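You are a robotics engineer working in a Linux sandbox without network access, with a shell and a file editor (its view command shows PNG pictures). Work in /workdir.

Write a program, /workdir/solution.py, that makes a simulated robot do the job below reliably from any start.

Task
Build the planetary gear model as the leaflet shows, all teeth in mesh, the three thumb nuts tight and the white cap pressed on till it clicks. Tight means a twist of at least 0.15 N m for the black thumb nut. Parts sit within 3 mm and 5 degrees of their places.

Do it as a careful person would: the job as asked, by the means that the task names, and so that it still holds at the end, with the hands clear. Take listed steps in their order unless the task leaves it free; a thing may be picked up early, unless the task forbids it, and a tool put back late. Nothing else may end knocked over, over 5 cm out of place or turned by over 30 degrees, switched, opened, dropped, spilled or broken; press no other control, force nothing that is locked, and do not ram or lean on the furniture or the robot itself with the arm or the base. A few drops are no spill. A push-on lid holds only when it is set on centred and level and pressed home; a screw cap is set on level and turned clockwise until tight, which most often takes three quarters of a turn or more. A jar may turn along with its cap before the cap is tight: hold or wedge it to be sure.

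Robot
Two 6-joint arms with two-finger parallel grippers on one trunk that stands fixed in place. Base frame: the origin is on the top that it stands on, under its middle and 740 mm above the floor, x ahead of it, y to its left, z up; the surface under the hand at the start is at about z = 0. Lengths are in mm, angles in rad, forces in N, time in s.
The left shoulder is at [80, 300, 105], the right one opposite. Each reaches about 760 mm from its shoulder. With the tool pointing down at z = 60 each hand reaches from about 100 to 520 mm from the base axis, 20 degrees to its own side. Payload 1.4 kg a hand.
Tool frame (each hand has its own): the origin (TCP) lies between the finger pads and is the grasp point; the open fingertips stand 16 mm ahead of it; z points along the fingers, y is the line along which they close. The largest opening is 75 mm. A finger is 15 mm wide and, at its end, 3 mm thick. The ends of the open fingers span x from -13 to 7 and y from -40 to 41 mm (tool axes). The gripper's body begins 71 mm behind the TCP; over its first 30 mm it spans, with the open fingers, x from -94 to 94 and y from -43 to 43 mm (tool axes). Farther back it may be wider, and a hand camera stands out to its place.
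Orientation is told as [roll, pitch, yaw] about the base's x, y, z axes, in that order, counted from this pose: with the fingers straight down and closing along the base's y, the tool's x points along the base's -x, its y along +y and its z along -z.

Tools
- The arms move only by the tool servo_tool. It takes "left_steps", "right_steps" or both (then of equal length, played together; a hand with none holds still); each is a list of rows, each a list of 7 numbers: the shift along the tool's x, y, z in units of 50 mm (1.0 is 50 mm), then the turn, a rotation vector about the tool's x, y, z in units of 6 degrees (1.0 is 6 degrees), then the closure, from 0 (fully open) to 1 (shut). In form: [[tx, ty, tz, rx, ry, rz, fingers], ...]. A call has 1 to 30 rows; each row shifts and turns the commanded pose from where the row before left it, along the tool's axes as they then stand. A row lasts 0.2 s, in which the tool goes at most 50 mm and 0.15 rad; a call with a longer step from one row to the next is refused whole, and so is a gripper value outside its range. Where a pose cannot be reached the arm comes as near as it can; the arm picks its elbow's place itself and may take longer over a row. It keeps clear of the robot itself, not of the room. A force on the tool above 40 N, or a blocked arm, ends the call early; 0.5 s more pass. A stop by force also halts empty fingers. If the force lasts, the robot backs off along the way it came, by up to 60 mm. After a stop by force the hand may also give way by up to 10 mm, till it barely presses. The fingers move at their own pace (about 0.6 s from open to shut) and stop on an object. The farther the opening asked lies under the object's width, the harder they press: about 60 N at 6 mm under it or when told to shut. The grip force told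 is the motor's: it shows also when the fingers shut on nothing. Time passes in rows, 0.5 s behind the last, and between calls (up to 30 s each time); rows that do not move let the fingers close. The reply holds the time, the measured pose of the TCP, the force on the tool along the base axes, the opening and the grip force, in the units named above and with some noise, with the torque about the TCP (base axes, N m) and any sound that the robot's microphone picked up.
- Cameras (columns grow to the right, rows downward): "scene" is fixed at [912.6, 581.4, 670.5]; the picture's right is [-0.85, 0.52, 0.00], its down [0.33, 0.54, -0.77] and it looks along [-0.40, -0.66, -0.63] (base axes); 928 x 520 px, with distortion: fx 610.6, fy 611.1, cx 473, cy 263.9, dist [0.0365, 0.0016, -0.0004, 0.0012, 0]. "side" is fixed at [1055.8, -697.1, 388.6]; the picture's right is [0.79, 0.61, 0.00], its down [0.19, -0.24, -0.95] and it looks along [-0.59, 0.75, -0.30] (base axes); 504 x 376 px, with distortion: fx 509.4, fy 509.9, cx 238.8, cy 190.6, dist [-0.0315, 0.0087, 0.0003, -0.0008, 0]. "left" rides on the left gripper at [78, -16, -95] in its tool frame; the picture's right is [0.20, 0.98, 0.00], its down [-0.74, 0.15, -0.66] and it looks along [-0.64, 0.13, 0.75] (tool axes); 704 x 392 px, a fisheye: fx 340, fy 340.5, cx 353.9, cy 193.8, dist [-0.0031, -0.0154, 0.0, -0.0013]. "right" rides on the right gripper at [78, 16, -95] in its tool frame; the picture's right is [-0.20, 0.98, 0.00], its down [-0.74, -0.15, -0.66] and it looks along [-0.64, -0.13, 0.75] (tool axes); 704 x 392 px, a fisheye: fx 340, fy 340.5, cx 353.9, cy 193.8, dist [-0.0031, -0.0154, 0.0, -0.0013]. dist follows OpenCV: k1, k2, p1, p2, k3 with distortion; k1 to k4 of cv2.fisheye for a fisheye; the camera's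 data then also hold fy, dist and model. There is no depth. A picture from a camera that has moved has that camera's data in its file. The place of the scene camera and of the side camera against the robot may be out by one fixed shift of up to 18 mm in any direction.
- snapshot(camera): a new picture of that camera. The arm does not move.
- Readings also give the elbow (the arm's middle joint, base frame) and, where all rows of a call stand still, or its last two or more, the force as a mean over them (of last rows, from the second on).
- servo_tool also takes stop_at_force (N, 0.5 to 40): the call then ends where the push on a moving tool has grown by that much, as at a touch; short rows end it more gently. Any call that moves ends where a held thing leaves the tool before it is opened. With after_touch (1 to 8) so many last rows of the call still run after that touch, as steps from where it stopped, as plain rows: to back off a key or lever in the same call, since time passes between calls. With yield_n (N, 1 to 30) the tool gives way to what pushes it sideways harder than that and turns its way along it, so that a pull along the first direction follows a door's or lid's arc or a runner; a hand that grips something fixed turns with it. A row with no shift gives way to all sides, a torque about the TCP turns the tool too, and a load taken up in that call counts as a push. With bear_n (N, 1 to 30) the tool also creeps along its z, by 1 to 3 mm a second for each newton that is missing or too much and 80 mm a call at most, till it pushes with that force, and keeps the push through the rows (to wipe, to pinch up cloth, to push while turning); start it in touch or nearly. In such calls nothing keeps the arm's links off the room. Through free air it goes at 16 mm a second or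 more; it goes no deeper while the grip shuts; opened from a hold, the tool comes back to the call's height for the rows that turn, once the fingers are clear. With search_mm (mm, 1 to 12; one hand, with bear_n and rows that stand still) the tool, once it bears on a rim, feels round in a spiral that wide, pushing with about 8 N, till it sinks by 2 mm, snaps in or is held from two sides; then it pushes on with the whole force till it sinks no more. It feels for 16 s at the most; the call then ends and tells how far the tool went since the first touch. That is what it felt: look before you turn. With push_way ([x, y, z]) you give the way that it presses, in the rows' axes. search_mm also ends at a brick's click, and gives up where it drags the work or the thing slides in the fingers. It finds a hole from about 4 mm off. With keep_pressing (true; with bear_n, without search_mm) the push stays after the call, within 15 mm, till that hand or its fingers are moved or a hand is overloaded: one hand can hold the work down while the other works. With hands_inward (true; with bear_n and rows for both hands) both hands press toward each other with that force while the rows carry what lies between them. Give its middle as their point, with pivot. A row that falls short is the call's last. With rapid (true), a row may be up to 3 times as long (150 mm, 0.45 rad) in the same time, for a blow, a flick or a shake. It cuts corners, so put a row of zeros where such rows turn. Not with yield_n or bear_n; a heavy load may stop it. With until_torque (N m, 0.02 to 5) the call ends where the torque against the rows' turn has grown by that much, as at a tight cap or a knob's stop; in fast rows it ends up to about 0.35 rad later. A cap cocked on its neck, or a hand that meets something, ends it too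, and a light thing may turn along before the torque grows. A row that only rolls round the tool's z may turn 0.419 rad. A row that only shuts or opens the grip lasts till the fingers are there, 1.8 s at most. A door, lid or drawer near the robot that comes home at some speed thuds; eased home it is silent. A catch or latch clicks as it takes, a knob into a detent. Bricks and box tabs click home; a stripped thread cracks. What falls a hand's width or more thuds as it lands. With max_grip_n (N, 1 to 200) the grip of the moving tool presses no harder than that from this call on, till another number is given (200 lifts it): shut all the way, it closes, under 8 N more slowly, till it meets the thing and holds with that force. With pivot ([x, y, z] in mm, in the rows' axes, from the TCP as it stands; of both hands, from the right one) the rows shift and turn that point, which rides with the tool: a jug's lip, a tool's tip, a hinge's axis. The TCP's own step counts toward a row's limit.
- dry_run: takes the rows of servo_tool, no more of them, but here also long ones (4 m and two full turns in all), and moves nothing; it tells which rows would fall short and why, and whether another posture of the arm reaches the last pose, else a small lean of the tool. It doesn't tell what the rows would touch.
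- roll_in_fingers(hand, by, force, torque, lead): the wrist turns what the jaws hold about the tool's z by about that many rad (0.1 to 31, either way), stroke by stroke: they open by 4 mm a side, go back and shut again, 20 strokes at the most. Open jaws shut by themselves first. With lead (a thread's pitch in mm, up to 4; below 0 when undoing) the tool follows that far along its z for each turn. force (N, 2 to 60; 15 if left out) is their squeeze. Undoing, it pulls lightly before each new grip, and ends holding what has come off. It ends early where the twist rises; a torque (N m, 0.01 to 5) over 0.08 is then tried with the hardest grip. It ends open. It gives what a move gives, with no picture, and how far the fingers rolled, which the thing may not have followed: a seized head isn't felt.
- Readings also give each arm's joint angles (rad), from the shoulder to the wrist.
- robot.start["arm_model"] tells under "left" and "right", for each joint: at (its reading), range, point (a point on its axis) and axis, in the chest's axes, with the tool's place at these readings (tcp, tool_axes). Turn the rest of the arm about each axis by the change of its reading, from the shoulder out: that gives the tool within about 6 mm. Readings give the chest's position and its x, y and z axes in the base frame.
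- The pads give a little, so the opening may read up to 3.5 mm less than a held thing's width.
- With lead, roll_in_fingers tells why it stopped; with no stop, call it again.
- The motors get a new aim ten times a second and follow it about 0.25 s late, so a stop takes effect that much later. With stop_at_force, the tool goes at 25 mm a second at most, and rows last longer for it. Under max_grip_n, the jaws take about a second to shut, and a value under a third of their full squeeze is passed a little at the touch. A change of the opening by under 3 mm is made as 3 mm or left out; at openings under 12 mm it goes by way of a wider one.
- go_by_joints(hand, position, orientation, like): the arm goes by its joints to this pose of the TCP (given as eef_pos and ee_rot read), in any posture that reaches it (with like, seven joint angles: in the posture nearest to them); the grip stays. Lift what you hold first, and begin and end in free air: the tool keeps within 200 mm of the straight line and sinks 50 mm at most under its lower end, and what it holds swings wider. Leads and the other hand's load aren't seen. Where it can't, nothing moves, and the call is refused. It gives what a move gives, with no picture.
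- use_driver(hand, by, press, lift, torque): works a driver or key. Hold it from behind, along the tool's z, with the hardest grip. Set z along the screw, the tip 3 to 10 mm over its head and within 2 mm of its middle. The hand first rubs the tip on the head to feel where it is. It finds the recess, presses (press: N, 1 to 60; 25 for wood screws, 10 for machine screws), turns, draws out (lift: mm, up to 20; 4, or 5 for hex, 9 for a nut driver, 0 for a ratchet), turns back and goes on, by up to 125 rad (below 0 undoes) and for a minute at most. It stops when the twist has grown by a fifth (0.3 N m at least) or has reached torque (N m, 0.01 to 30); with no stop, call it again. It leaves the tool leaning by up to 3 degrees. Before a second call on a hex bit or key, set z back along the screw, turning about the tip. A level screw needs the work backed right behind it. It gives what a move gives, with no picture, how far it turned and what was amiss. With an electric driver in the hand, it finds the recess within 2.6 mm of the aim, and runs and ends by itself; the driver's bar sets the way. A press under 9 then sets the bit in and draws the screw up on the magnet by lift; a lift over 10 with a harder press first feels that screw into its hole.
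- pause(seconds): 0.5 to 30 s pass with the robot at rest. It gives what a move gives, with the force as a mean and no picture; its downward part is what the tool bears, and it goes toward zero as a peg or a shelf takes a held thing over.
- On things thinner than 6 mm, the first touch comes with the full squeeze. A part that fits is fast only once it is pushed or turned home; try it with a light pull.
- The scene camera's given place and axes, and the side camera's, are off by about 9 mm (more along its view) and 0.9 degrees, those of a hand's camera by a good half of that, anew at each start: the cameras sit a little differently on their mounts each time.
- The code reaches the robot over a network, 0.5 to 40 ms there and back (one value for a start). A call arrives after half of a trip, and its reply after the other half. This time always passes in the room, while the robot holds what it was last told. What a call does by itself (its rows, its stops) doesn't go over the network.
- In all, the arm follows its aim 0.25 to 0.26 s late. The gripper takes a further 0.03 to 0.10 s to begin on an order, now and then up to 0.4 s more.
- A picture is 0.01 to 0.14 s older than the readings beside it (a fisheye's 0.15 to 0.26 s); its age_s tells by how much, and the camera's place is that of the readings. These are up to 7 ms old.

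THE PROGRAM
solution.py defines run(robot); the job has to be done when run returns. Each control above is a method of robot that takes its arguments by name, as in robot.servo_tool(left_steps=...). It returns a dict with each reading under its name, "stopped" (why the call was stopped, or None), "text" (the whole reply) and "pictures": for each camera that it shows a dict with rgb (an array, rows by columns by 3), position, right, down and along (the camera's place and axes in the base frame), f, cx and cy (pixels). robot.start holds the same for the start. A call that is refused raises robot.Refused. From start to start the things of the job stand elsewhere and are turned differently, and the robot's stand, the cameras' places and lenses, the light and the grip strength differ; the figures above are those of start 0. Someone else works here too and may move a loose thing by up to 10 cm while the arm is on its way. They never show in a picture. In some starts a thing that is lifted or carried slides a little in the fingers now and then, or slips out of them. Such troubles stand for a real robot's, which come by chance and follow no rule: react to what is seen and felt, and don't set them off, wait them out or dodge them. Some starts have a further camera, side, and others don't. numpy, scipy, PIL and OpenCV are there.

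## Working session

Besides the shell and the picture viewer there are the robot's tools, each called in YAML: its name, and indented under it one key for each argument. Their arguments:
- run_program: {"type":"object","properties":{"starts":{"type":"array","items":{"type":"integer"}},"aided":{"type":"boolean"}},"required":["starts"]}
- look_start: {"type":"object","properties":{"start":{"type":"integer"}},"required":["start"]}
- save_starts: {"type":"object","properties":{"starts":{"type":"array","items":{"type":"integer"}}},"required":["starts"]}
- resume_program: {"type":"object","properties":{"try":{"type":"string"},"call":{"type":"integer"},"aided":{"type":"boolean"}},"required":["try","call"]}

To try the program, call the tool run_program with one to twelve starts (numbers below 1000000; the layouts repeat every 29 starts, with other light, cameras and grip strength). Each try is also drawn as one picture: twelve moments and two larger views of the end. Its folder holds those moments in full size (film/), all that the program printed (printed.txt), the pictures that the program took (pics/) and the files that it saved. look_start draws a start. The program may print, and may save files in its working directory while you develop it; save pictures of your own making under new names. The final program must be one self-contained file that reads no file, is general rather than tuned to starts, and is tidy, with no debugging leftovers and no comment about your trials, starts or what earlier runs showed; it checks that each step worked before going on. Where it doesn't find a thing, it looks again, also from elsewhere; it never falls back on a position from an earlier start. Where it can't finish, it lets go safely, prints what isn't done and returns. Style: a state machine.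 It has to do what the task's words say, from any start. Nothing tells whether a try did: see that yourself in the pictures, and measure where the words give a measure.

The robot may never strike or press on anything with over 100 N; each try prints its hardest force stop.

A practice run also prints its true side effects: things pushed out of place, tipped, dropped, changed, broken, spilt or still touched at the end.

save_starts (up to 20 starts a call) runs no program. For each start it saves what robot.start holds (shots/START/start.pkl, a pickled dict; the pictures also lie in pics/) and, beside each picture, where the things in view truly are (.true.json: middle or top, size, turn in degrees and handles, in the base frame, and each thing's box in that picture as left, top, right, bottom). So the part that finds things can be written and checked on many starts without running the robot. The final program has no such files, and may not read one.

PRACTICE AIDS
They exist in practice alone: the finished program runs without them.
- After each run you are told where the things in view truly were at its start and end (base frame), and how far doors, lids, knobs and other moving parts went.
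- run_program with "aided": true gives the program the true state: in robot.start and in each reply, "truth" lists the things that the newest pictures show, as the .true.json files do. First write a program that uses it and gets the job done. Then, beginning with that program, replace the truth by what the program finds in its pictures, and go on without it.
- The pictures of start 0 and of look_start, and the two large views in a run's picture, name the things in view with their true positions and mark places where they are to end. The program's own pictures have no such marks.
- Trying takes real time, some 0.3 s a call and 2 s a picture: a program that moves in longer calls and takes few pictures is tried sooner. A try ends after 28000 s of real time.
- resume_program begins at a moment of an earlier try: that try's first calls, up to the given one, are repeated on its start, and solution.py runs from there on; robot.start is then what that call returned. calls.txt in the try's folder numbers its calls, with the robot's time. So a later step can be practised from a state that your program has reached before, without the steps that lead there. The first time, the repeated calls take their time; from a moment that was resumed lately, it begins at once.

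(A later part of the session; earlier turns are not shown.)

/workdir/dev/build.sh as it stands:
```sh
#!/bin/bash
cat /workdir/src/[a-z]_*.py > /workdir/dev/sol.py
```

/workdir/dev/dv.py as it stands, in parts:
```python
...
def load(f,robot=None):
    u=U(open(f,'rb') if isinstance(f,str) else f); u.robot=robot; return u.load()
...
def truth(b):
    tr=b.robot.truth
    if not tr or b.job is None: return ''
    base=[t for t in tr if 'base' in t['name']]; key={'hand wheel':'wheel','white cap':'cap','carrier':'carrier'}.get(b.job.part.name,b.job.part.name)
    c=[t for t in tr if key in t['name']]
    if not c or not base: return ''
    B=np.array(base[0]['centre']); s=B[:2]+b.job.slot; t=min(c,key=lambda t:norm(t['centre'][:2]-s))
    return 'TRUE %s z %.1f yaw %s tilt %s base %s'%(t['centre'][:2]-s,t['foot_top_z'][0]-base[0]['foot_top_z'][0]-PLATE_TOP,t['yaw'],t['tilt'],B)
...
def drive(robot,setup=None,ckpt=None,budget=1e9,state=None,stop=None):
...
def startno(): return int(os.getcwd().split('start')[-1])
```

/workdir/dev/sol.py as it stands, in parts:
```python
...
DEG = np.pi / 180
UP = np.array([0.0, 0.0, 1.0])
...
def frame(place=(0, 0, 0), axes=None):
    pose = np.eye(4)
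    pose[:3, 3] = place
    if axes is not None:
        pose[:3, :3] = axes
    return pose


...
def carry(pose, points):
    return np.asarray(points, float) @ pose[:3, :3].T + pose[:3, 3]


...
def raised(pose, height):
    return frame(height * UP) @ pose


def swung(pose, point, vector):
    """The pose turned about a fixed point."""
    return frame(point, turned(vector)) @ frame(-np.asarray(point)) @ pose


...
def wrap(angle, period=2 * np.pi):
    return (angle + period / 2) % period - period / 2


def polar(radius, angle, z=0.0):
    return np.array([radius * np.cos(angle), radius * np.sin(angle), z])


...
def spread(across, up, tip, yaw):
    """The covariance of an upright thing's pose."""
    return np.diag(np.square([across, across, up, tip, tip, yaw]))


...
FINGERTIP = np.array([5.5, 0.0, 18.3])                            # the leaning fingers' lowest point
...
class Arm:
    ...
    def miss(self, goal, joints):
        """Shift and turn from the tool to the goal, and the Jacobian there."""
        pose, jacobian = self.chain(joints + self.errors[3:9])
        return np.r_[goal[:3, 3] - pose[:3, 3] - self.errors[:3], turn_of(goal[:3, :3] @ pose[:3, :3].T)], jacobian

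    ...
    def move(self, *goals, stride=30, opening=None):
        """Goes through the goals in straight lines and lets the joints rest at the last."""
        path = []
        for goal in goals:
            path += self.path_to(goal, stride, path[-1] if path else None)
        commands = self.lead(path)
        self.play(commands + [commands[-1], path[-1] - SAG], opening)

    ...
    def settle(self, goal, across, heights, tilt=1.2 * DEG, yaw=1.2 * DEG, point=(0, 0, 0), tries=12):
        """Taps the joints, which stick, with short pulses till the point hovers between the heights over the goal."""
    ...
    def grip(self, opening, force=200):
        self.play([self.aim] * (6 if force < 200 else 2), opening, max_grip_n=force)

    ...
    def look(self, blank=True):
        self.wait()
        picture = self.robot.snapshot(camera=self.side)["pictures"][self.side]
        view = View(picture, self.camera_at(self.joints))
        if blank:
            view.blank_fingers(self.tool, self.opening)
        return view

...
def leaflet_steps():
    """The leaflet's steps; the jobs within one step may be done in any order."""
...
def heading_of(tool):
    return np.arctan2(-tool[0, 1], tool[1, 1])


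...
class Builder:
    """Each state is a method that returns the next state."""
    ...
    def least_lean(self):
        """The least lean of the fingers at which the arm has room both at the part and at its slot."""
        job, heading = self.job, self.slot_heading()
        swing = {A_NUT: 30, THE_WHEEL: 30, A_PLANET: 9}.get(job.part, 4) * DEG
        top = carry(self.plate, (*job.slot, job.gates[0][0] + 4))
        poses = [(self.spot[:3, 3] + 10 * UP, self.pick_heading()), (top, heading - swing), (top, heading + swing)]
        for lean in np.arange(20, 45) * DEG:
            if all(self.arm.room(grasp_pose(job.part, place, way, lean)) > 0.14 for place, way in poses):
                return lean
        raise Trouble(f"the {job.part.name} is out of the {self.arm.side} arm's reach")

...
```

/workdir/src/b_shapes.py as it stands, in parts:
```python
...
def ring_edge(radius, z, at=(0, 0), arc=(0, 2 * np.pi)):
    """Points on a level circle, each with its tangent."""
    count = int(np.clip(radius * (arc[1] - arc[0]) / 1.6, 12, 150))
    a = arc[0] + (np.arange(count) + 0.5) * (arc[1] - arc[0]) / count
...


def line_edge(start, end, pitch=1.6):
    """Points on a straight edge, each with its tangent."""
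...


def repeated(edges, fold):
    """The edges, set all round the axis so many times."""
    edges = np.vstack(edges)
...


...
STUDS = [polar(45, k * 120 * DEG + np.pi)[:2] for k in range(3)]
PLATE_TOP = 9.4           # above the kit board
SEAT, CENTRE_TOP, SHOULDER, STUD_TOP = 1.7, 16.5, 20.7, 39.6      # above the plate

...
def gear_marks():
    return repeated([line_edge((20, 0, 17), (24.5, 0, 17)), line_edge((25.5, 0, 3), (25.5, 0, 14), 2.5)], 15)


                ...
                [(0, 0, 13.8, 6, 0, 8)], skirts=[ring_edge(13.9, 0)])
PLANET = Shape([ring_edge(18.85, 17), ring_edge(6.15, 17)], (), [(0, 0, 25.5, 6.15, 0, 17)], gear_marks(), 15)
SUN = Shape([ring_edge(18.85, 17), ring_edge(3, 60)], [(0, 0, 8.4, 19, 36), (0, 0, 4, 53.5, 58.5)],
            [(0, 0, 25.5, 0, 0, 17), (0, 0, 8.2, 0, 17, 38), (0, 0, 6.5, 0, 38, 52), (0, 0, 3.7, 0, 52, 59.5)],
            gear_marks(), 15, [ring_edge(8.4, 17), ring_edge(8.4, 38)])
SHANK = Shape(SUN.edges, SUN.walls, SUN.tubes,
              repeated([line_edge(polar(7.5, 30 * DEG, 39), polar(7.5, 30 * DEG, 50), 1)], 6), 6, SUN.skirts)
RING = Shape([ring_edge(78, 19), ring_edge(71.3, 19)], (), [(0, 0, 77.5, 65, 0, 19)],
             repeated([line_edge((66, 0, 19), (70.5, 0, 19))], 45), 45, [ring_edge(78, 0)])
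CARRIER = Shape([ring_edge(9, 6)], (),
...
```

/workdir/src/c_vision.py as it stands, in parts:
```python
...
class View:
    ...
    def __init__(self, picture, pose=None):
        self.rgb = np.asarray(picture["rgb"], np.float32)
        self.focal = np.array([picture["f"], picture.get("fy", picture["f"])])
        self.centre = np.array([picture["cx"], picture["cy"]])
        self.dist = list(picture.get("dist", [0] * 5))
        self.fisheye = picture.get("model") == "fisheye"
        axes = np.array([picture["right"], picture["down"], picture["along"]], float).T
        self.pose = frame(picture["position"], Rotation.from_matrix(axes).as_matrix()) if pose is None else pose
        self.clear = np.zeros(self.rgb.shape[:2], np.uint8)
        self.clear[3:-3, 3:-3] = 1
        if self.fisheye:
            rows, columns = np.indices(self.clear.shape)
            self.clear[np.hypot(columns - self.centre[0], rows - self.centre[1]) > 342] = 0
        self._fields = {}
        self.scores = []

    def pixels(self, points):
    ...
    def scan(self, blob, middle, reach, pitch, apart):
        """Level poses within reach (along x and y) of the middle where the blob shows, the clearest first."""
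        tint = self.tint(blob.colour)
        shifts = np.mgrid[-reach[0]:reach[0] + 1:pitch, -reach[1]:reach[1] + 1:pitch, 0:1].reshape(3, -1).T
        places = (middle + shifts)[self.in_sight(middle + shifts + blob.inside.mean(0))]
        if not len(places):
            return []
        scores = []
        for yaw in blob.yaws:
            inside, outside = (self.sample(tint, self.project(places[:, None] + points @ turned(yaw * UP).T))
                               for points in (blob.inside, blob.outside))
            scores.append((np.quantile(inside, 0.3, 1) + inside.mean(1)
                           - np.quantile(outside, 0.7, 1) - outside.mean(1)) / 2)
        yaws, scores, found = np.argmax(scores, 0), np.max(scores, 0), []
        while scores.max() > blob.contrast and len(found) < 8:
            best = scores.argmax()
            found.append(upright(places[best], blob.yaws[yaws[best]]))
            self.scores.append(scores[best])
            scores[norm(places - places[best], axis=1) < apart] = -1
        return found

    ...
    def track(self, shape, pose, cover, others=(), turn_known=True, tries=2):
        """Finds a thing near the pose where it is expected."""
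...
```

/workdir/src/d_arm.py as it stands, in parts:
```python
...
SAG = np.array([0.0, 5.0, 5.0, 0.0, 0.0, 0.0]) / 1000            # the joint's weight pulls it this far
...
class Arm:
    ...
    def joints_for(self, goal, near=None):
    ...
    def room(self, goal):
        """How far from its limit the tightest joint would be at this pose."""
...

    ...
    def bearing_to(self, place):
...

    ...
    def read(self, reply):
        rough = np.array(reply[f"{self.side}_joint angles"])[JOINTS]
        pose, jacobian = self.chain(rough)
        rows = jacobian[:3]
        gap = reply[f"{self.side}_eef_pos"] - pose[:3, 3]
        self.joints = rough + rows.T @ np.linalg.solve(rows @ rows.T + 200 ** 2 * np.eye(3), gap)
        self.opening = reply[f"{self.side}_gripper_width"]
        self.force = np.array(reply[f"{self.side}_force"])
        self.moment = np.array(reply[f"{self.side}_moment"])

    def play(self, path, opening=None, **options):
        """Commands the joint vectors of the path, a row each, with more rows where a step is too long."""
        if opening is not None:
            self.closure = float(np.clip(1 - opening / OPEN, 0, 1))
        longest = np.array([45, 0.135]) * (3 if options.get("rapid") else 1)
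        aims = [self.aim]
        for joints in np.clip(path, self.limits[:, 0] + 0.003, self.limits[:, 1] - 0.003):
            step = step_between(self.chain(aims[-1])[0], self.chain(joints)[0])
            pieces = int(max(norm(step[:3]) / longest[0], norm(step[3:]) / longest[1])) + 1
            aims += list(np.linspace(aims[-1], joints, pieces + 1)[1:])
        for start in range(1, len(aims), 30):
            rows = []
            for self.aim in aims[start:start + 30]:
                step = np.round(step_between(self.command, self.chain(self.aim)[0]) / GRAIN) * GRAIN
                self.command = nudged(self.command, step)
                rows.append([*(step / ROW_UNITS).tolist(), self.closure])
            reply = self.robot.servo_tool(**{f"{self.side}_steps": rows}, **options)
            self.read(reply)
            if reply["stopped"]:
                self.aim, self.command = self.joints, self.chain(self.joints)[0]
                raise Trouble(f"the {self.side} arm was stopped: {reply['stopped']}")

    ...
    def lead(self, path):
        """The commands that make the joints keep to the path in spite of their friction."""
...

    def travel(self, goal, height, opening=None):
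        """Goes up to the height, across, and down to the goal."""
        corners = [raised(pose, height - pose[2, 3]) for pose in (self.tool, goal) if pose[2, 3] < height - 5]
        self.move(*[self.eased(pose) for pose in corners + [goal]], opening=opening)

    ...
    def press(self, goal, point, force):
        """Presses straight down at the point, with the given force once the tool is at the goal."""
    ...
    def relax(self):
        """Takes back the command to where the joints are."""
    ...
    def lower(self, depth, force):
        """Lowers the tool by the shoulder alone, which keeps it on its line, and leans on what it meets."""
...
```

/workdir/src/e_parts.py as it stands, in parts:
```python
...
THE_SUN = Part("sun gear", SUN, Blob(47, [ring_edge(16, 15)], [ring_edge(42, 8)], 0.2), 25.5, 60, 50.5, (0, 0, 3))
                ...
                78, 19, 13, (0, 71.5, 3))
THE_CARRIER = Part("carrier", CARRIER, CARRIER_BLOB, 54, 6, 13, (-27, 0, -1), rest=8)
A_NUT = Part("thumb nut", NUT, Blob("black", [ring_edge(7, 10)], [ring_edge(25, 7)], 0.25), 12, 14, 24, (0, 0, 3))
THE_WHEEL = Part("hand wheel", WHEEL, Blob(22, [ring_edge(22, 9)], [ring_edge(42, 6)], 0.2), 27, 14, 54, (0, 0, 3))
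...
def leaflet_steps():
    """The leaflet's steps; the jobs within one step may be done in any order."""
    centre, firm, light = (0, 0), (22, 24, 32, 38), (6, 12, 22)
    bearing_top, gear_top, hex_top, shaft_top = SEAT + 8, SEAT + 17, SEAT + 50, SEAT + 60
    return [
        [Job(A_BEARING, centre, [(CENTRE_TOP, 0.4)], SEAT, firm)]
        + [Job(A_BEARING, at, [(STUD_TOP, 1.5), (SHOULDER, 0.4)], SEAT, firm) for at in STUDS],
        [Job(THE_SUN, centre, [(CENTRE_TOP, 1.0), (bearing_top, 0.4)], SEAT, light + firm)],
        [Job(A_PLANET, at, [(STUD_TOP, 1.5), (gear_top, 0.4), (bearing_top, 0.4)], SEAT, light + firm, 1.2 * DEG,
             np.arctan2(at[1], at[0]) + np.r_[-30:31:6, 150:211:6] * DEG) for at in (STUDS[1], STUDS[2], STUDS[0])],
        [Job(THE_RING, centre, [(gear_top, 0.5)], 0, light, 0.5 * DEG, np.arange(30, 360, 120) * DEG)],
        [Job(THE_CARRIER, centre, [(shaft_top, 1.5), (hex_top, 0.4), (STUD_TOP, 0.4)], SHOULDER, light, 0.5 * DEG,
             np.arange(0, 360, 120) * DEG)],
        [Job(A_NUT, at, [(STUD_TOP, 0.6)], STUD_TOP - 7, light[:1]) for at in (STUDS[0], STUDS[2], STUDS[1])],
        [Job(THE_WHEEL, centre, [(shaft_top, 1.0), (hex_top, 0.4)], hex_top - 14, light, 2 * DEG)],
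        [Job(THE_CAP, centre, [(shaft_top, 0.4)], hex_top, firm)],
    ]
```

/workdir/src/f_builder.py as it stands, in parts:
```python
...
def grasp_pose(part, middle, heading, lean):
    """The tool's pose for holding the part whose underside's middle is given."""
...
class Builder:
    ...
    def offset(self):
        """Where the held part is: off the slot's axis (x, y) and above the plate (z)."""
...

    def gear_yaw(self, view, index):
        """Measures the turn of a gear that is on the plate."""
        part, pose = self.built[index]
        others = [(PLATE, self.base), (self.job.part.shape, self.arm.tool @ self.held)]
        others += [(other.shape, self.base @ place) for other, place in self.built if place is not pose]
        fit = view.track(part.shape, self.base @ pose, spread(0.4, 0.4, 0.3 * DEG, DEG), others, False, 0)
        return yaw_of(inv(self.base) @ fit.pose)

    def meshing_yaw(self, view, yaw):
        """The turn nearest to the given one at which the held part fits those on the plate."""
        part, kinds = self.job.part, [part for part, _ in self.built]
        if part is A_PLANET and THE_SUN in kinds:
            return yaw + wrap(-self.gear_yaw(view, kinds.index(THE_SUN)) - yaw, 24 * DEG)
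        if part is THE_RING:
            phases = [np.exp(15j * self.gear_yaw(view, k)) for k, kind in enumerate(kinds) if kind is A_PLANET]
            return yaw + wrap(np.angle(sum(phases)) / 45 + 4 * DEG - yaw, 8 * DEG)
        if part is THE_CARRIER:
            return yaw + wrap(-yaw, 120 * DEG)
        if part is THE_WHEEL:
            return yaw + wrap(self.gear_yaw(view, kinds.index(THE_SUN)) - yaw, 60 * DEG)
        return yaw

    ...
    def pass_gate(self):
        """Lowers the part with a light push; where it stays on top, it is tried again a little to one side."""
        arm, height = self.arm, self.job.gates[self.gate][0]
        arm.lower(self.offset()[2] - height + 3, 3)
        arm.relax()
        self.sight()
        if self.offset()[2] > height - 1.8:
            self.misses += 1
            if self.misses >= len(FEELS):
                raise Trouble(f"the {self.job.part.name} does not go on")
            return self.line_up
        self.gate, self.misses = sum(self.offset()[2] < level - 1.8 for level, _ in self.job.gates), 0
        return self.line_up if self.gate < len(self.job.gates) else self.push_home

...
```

View /tmp/m.png

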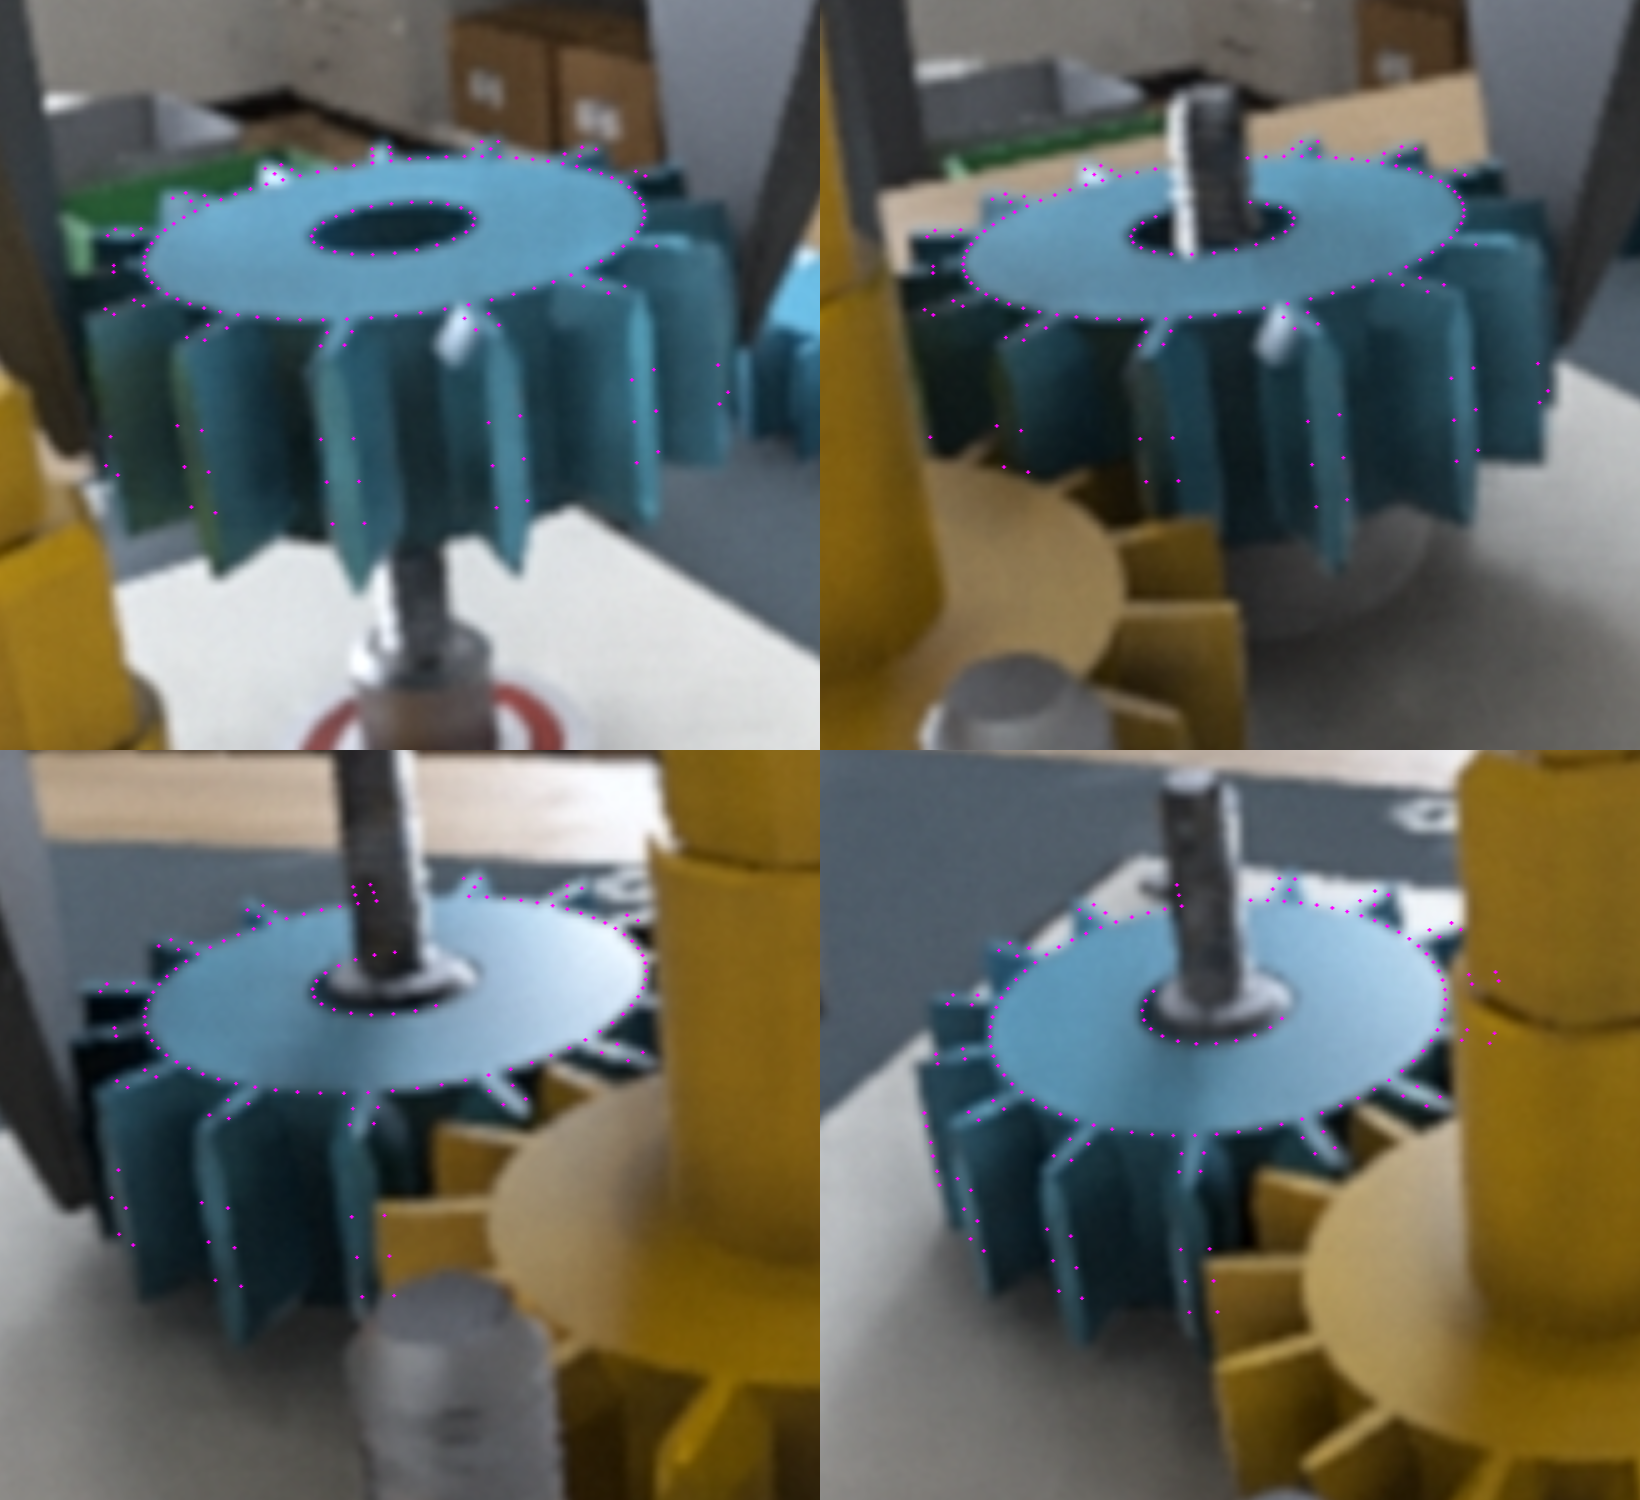

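```bash
cd /workdir; python - <<'EOF'
def sub(p,*pairs):
    s=open(p).read()
    for a,b in pairs:
        assert s.count(a)==1,(p,a,s.count(a)); s=s.replace(a,b)
    open(p,'w').write(s)
sub('src/b_shapes.py',
('''    return repeated([line_edge((20, 0, 17), (24.5, 0, 17)), line_edge((25.5, 0, 3), (25.5, 0, 14), 2.5)], 15)
''','''    return repeated([line_edge((20, 0.8 * s, 17), (24.5, 0.8 * s, 17), 2) for s in (1, -1)]
                    + [line_edge((25.35, s, 4), (25.35, s, 13), 3) for s in (1, -1)], 15)
'''),
("[(0, 0, 25.5, 6.15, 0, 17)]","[(0, 0, 25.2, 6.15, 0, 16.7)]"),
("[(0, 0, 25.5, 0, 0, 17), (0, 0, 8.2","[(0, 0, 25.2, 0, 0, 16.7), (0, 0, 8.2"),
("repeated([line_edge((66, 0, 19), (70.5, 0, 19))], 45)","repeated([line_edge((66, 0.8 * s, 19), (70.5, 0.8 * s, 19), 2) for s in (1, -1)], 45)"))
sub('src/c_vision.py',("        self.scores = []\n",""),("            self.scores.append(scores[best])\n",""))
sub('src/d_arm.py',
('''    def play(self, path, opening=None, **options):
        """Commands the joint vectors of the path, a row each, with more rows where a step is too long."""
''','''    def play(self, path, opening=None, **options):
        """Commands the joint vectors of the path, a row each, with more rows where a step is too long."""
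'''),
('''    def travel(self, goal, height''','''    def swing(self, poses, opening, **options):
        """Sets the fingers and then goes briskly through the poses, a row each."""
        path = []
        for pose in poses:
            path.append(self.joints_for(pose, path[-1] if path else self.joints))
        commands = self.lead(path)
        self.play([self.aim] + commands + [commands[-1], path[-1] - SAG], opening, **options)

    def travel(self, goal, height'''),
('''        self.force = np.array(''','''        self.squeeze = reply[f"{self.side}_gripper_force"]
        self.force = np.array('''))
sub('src/e_parts.py',
("    bearing_top, gear_top, hex_top, shaft_top = SEAT + 8, SEAT + 17, SEAT + 50, SEAT + 60\n",
 "    bearing_top, gear_top = SEAT + 8, GEAR_SEAT + 17\n    neck_top, hex_top, shaft_top = GEAR_SEAT + 38, GEAR_SEAT + 52, GEAR_SEAT + 60\n"),
("(bearing_top, 0.4)], SEAT, light + firm)],","(bearing_top, 0.5)], GEAR_SEAT, light + firm)],"),
("(gear_top, 0.4), (bearing_top, 0.4)], SEAT, light + firm, 1.2 * DEG,","(gear_top, 0.7), (bearing_top, 0.5)], GEAR_SEAT, light + firm, 1.5 * DEG,"),
("[(shaft_top, 1.5), (hex_top, 0.4), (STUD_TOP, 0.4)], SHOULDER, light,","[(shaft_top, 1.0), (STUD_TOP, 0.4)], SHOULDER, light[:2],"),
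("[(shaft_top, 1.0), (hex_top, 0.4)], hex_top - 14, light, 2 * DEG)]","[(shaft_top, 1.0), (hex_top, 0.5)], neck_top, light + firm, 1.5 * DEG)]"),
("[(STUD_TOP, 0.6)], STUD_TOP - 7, light[:1])","[(STUD_TOP, 0.8)], STUD_TOP - 7, light[:1])"),
("[(shaft_top, 0.4)], hex_top, firm)]","[(shaft_top, 0.4)], hex_top, (12,) + firm)]"),
("CARRIER_BLOB, 54, 6, 13,","CARRIER_BLOB, 54, 6, 14,"),
("[ring_edge(25, 7)], 0.25), 12, 14, 24, (0, 0, 3))","[ring_edge(25, 7)], 0.25), 12, 14, 24, (0, 0, 4))"))
sub('src/b_shapes.py',("SEAT, CENTRE_TOP, SHOULDER, STUD_TOP = 1.7, 16.5, 20.7, 39.6 ","SEAT, GEAR_SEAT, CENTRE_TOP, SHOULDER, STUD_TOP = 1.7, 2.1, 16.5, 20.7, 39.6"))
sub('src/f_builder.py',
('''    def gear_yaw(self, view, index):''','''    def gear_yaw(self, view, index, shape=None):'''),
("fit = view.track(part.shape, self.base @ pose, spread(0.4,","fit = view.track(shape or part.shape, self.base @ pose, spread(0.4,"),
("kinds.index(THE_SUN)) - yaw, 60 * DEG)","kinds.index(THE_SUN), SHANK) - yaw, 60 * DEG)"),
('''        arm.lower(self.offset()[2] - height + 3, 3)
        arm.relax()
''','''        arm.lower(self.offset()[2] - height + 3, 3)
        if self.offset()[2] > height - 2.5 and not self.job.part.hold[:2].any():
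            arm.press(raised(arm.tool, -2), (arm.tool @ self.held)[:3, 3], 10)
        else:
            arm.relax()
'''))
EOF
dev/build.sh; cat > /tmp/t7.py <<'EOF'
import sys; sys.path.insert(0,'/workdir/dev')
from dv import *
for run in ('019_start1','019_start0','019_start2'):
  n,name,b=load(sorted(glob.glob('/workdir/runs/%s/ck/*'%run))[-1])
  for arm in b.arms:
    for at in STUDS:
        top=carry(b.plate,(*at,33)); be=arm.bearing_to(top); out=[]
        for lean in (25,30,35,38):
            ok=[t for t in range(-90,91,5) if arm.room(grasp_pose(A_NUT,top,be+t*DEG,lean*DEG))>.1]
            out.append((min(ok),max(ok)) if ok else None)
        print(run,arm.side,at.round(),'bearing %.0f'%(be/DEG),out,arm.errors[:2])
EOF
python /tmp/t7.py
```

```text
019_start1 right [-45.   0.] bearing 38 [(-85, 85), (-85, 85), (-80, 80), (-80, 80)] [-15.82 -18.9 ]
019_start1 right [ 22. -39.] bearing 29 [(-70, 70), (-75, 75), (-75, 75), (-75, 75)] [-15.82 -18.9 ]
019_start1 right [23. 39.] bearing 37 [(-25, 25), (-45, 45), (-55, 55), (-60, 60)] [-15.82 -18.9 ]
019_start1 left [-45.   0.] bearing -43 [(-80, 80), (-80, 80), (-80, 80), (-80, 80)] [-3.22 -9.55]
019_start1 left [ 22. -39.] bearing -41 [None, (-30, 30), (-45, 45), (-50, 50)] [-3.22 -9.55]
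019_start1 left [23. 39.] bearing -35 [(-60, 60), (-65, 65), (-70, 70), (-70, 70)] [-3.22 -9.55]
019_start0 right [-45.   0.] bearing 38 [(-80, 80), (-80, 80), (-80, 80), (-80, 80)] [-25.06 -27.68]
019_start0 right [ 22. -39.] bearing 30 [(-65, 65), (-70, 70), (-70, 70), (-70, 70)] [-25.06 -27.68]
019_start0 right [23. 39.] bearing 37 [(-10, 10), (-40, 40), (-50, 50), (-55, 55)] [-25.06 -27.68]
019_start0 left [-45.   0.] bearing -40 [(-70, 70), (-75, 75), (-75, 75), (-75, 75)] [-28.3  -25.38]
019_start0 left [ 22. -39.] bearing -39 [None, (-20, 20), (-40, 40), (-45, 45)] [-28.3  -25.38]
019_start0 left [23. 39.] bearing -32 [(-50, 50), (-60, 60), (-65, 65), (-65, 65)] [-28.3  -25.38]
019_start2 right [-45.   0.] bearing 36 [(-75, 75), (-75, 75), (-75, 75), (-75, 75)] [-50.55 -13.28]
019_start2 right [ 22. -39.] bearing 28 [(-55, 55), (-65, 65), (-65, 65), (-70, 70)] [-50.55 -13.28]
019_start2 right [23. 39.] bearing 35 [None, (-35, 35), (-45, 45), (-50, 50)] [-50.55 -13.28]
019_start2 left [-45.   0.] bearing -41 [(-70, 70), (-75, 75), (-75, 75), (-75, 75)] [-34.25  -8.67]
019_start2 left [ 22. -39.] bearing -40 [None, (-15, 15), (-35, 35), (-45, 45)] [-34.25  -8.67]
019_start2 left [23. 39.] bearing -33 [(-45, 45), (-55, 55), (-65, 65), (-65, 65)] [-34.25  -8.67]
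```

```bash
cd /workdir; sed -i 's/swing = {A_NUT: 30, THE_WHEEL: 30, A_PLANET: 9}/swing = {THE_WHEEL: 30, A_PLANET: 9}/' src/f_builder.py; dev/build.sh; cp dev/sol.py dev/sol20.py; cat > solution.py <<'EOF'
import sys; sys.path.insert(0,'/workdir/dev')
from dv import *
def screw_nut(b):
    n=startno(); a=b.arm; z=b.job.seat; lean=35*DEG
    rate={8:.14,9:.24,10:.33}.get(n,.24)
    def pose(z,t): return grasp_pose(A_NUT,carry(b.base,(*b.job.slot,z)),be+t,lean)
    be=a.bearing_to(carry(b.base,(*b.job.slot,0)))
    half=next(h for h in np.arange(38,10,-2)*DEG if min(a.room(pose(z,t)) for t in(h,-h))>.1); N=int(2*half/rate)+1
    print('half',half/DEG,N); opt=dict(rapid=True) if rate>.14 else {}
    a.grip(34); a.move(pose(z,0),stride=10); trim=np.zeros(3); total=0; t0=0; hard=0
    for k in range(50):
        a.swing([frame(trim*(i+1)/N)@pose(z,t) for i,t in enumerate(np.linspace(t0,half,N+1)[1:])],34,**opt)
        m=a.miss(pose(z,half),a.joints)[0]; trim+=.6*m[:3]; mb=m
        if norm(m[:3])>3: a.settle(pose(z,half),2,(-2,2),2*DEG,4*DEG,point=FINGERTIP); m=a.miss(pose(z,half),a.joints)[0]
        way=polar(1,be+half); off=frame(-way*(way@m[:3])-m[2]*UP)@pose(z,half); c=carry(b.base,(*b.job.slot,z)); stop=''
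        try: a.swing([swung(off,c,-t*UP) for t in np.linspace(0,2*half,N+1)[1:]],[22,22,21,20,19,18,16,16][hard],**opt)
        except Trouble as e: stop=str(e)
        m=a.miss(swung(off,c,-2*half*UP),a.joints)[0]; t0=wrap(heading_of(a.tool)-be); total+=half-t0; z=max(b.job.seat-total/2/np.pi*.9,26.7)
        print('   %d back'%k,mb[:3],mb[3:]/DEG,'turn',m[:3],m[3:]/DEG,'M',a.moment,'F',a.force,'w',a.opening,a.squeeze,'tot %.0f'%(total/DEG),stop,flush=True)
        if a.moment[2]>.22 or stop or hard: hard+=1
        if k%8==7 or hard:
            v=a.look(); print('   M',a.moment,truth(b))
        if hard>=(7 if n==9 and len(b.built)==1 else 2): break
    b.held=inv(a.tool)@b.base@b.job.at(z)
    return b.let_go
Builder.screw_nut=screw_nut
def run(robot):
    n=startno(); ck=None
    def setup(b):
        S=leaflet_steps(); keep=None
        if n in(8,9,10): b.steps=[S[4],S[5] if n!=10 else S[5][::-1]]
        if n in(12,13): b.steps=[S[0][:1],S[1],S[6],S[7]]; keep=1
        if n in(14,15): b.steps=[S[0][1:],S[2],S[3]]; keep=-1
        if n==0: S[2]=S[2][2:]; b.steps=S[2:]; b.job=S[2][0]
        if keep:
            f=Builder.take_stock
            def take_stock(s):
                t=s.steps; s.steps=leaflet_steps(); r=f(s); s.steps=t; s.loose=[(p,T) for p,T in s.loose if T[1,3]*keep>0]; return r
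            Builder.take_stock=take_stock
    if n==0: ck='/workdir/runs/019_start0/ck/0733_find_part.pkl'
    drive(robot,setup,ck,budget=3600)
EOF
python -c "import ast;ast.parse(open('/workdir/solution.py').read())"; ls runs/019_start0; sed -n 730,736p runs/019_start0/calls.txt | cut -c1-150
```

```text
calls.txt
ck
film
film.png
fits.pkl
im
log.pkl
pics
printed.txt
solution.py
730 863.2 s servo_tool
731 865.1 s servo_tool
732 866.1 s pause
733 866.1 s snapshot
734 869.5 s servo_tool
735 870.5 s pause
```

```bash
cd /workdir; python - <<'EOF'
s=open('solution.py').read()
s=s.replace("        if n==0: S[2]","""        if n in(14,15):
            g=Builder.meshing_yaw
            Builder.meshing_yaw=lambda s,v,y: y+wrap(-y,24*DEG) if s.job.part is A_PLANET else g(s,v,y)
        if n==0: S[2]""")
open('solution.py','w').write(s)
EOF
```

```text
(no output)
```

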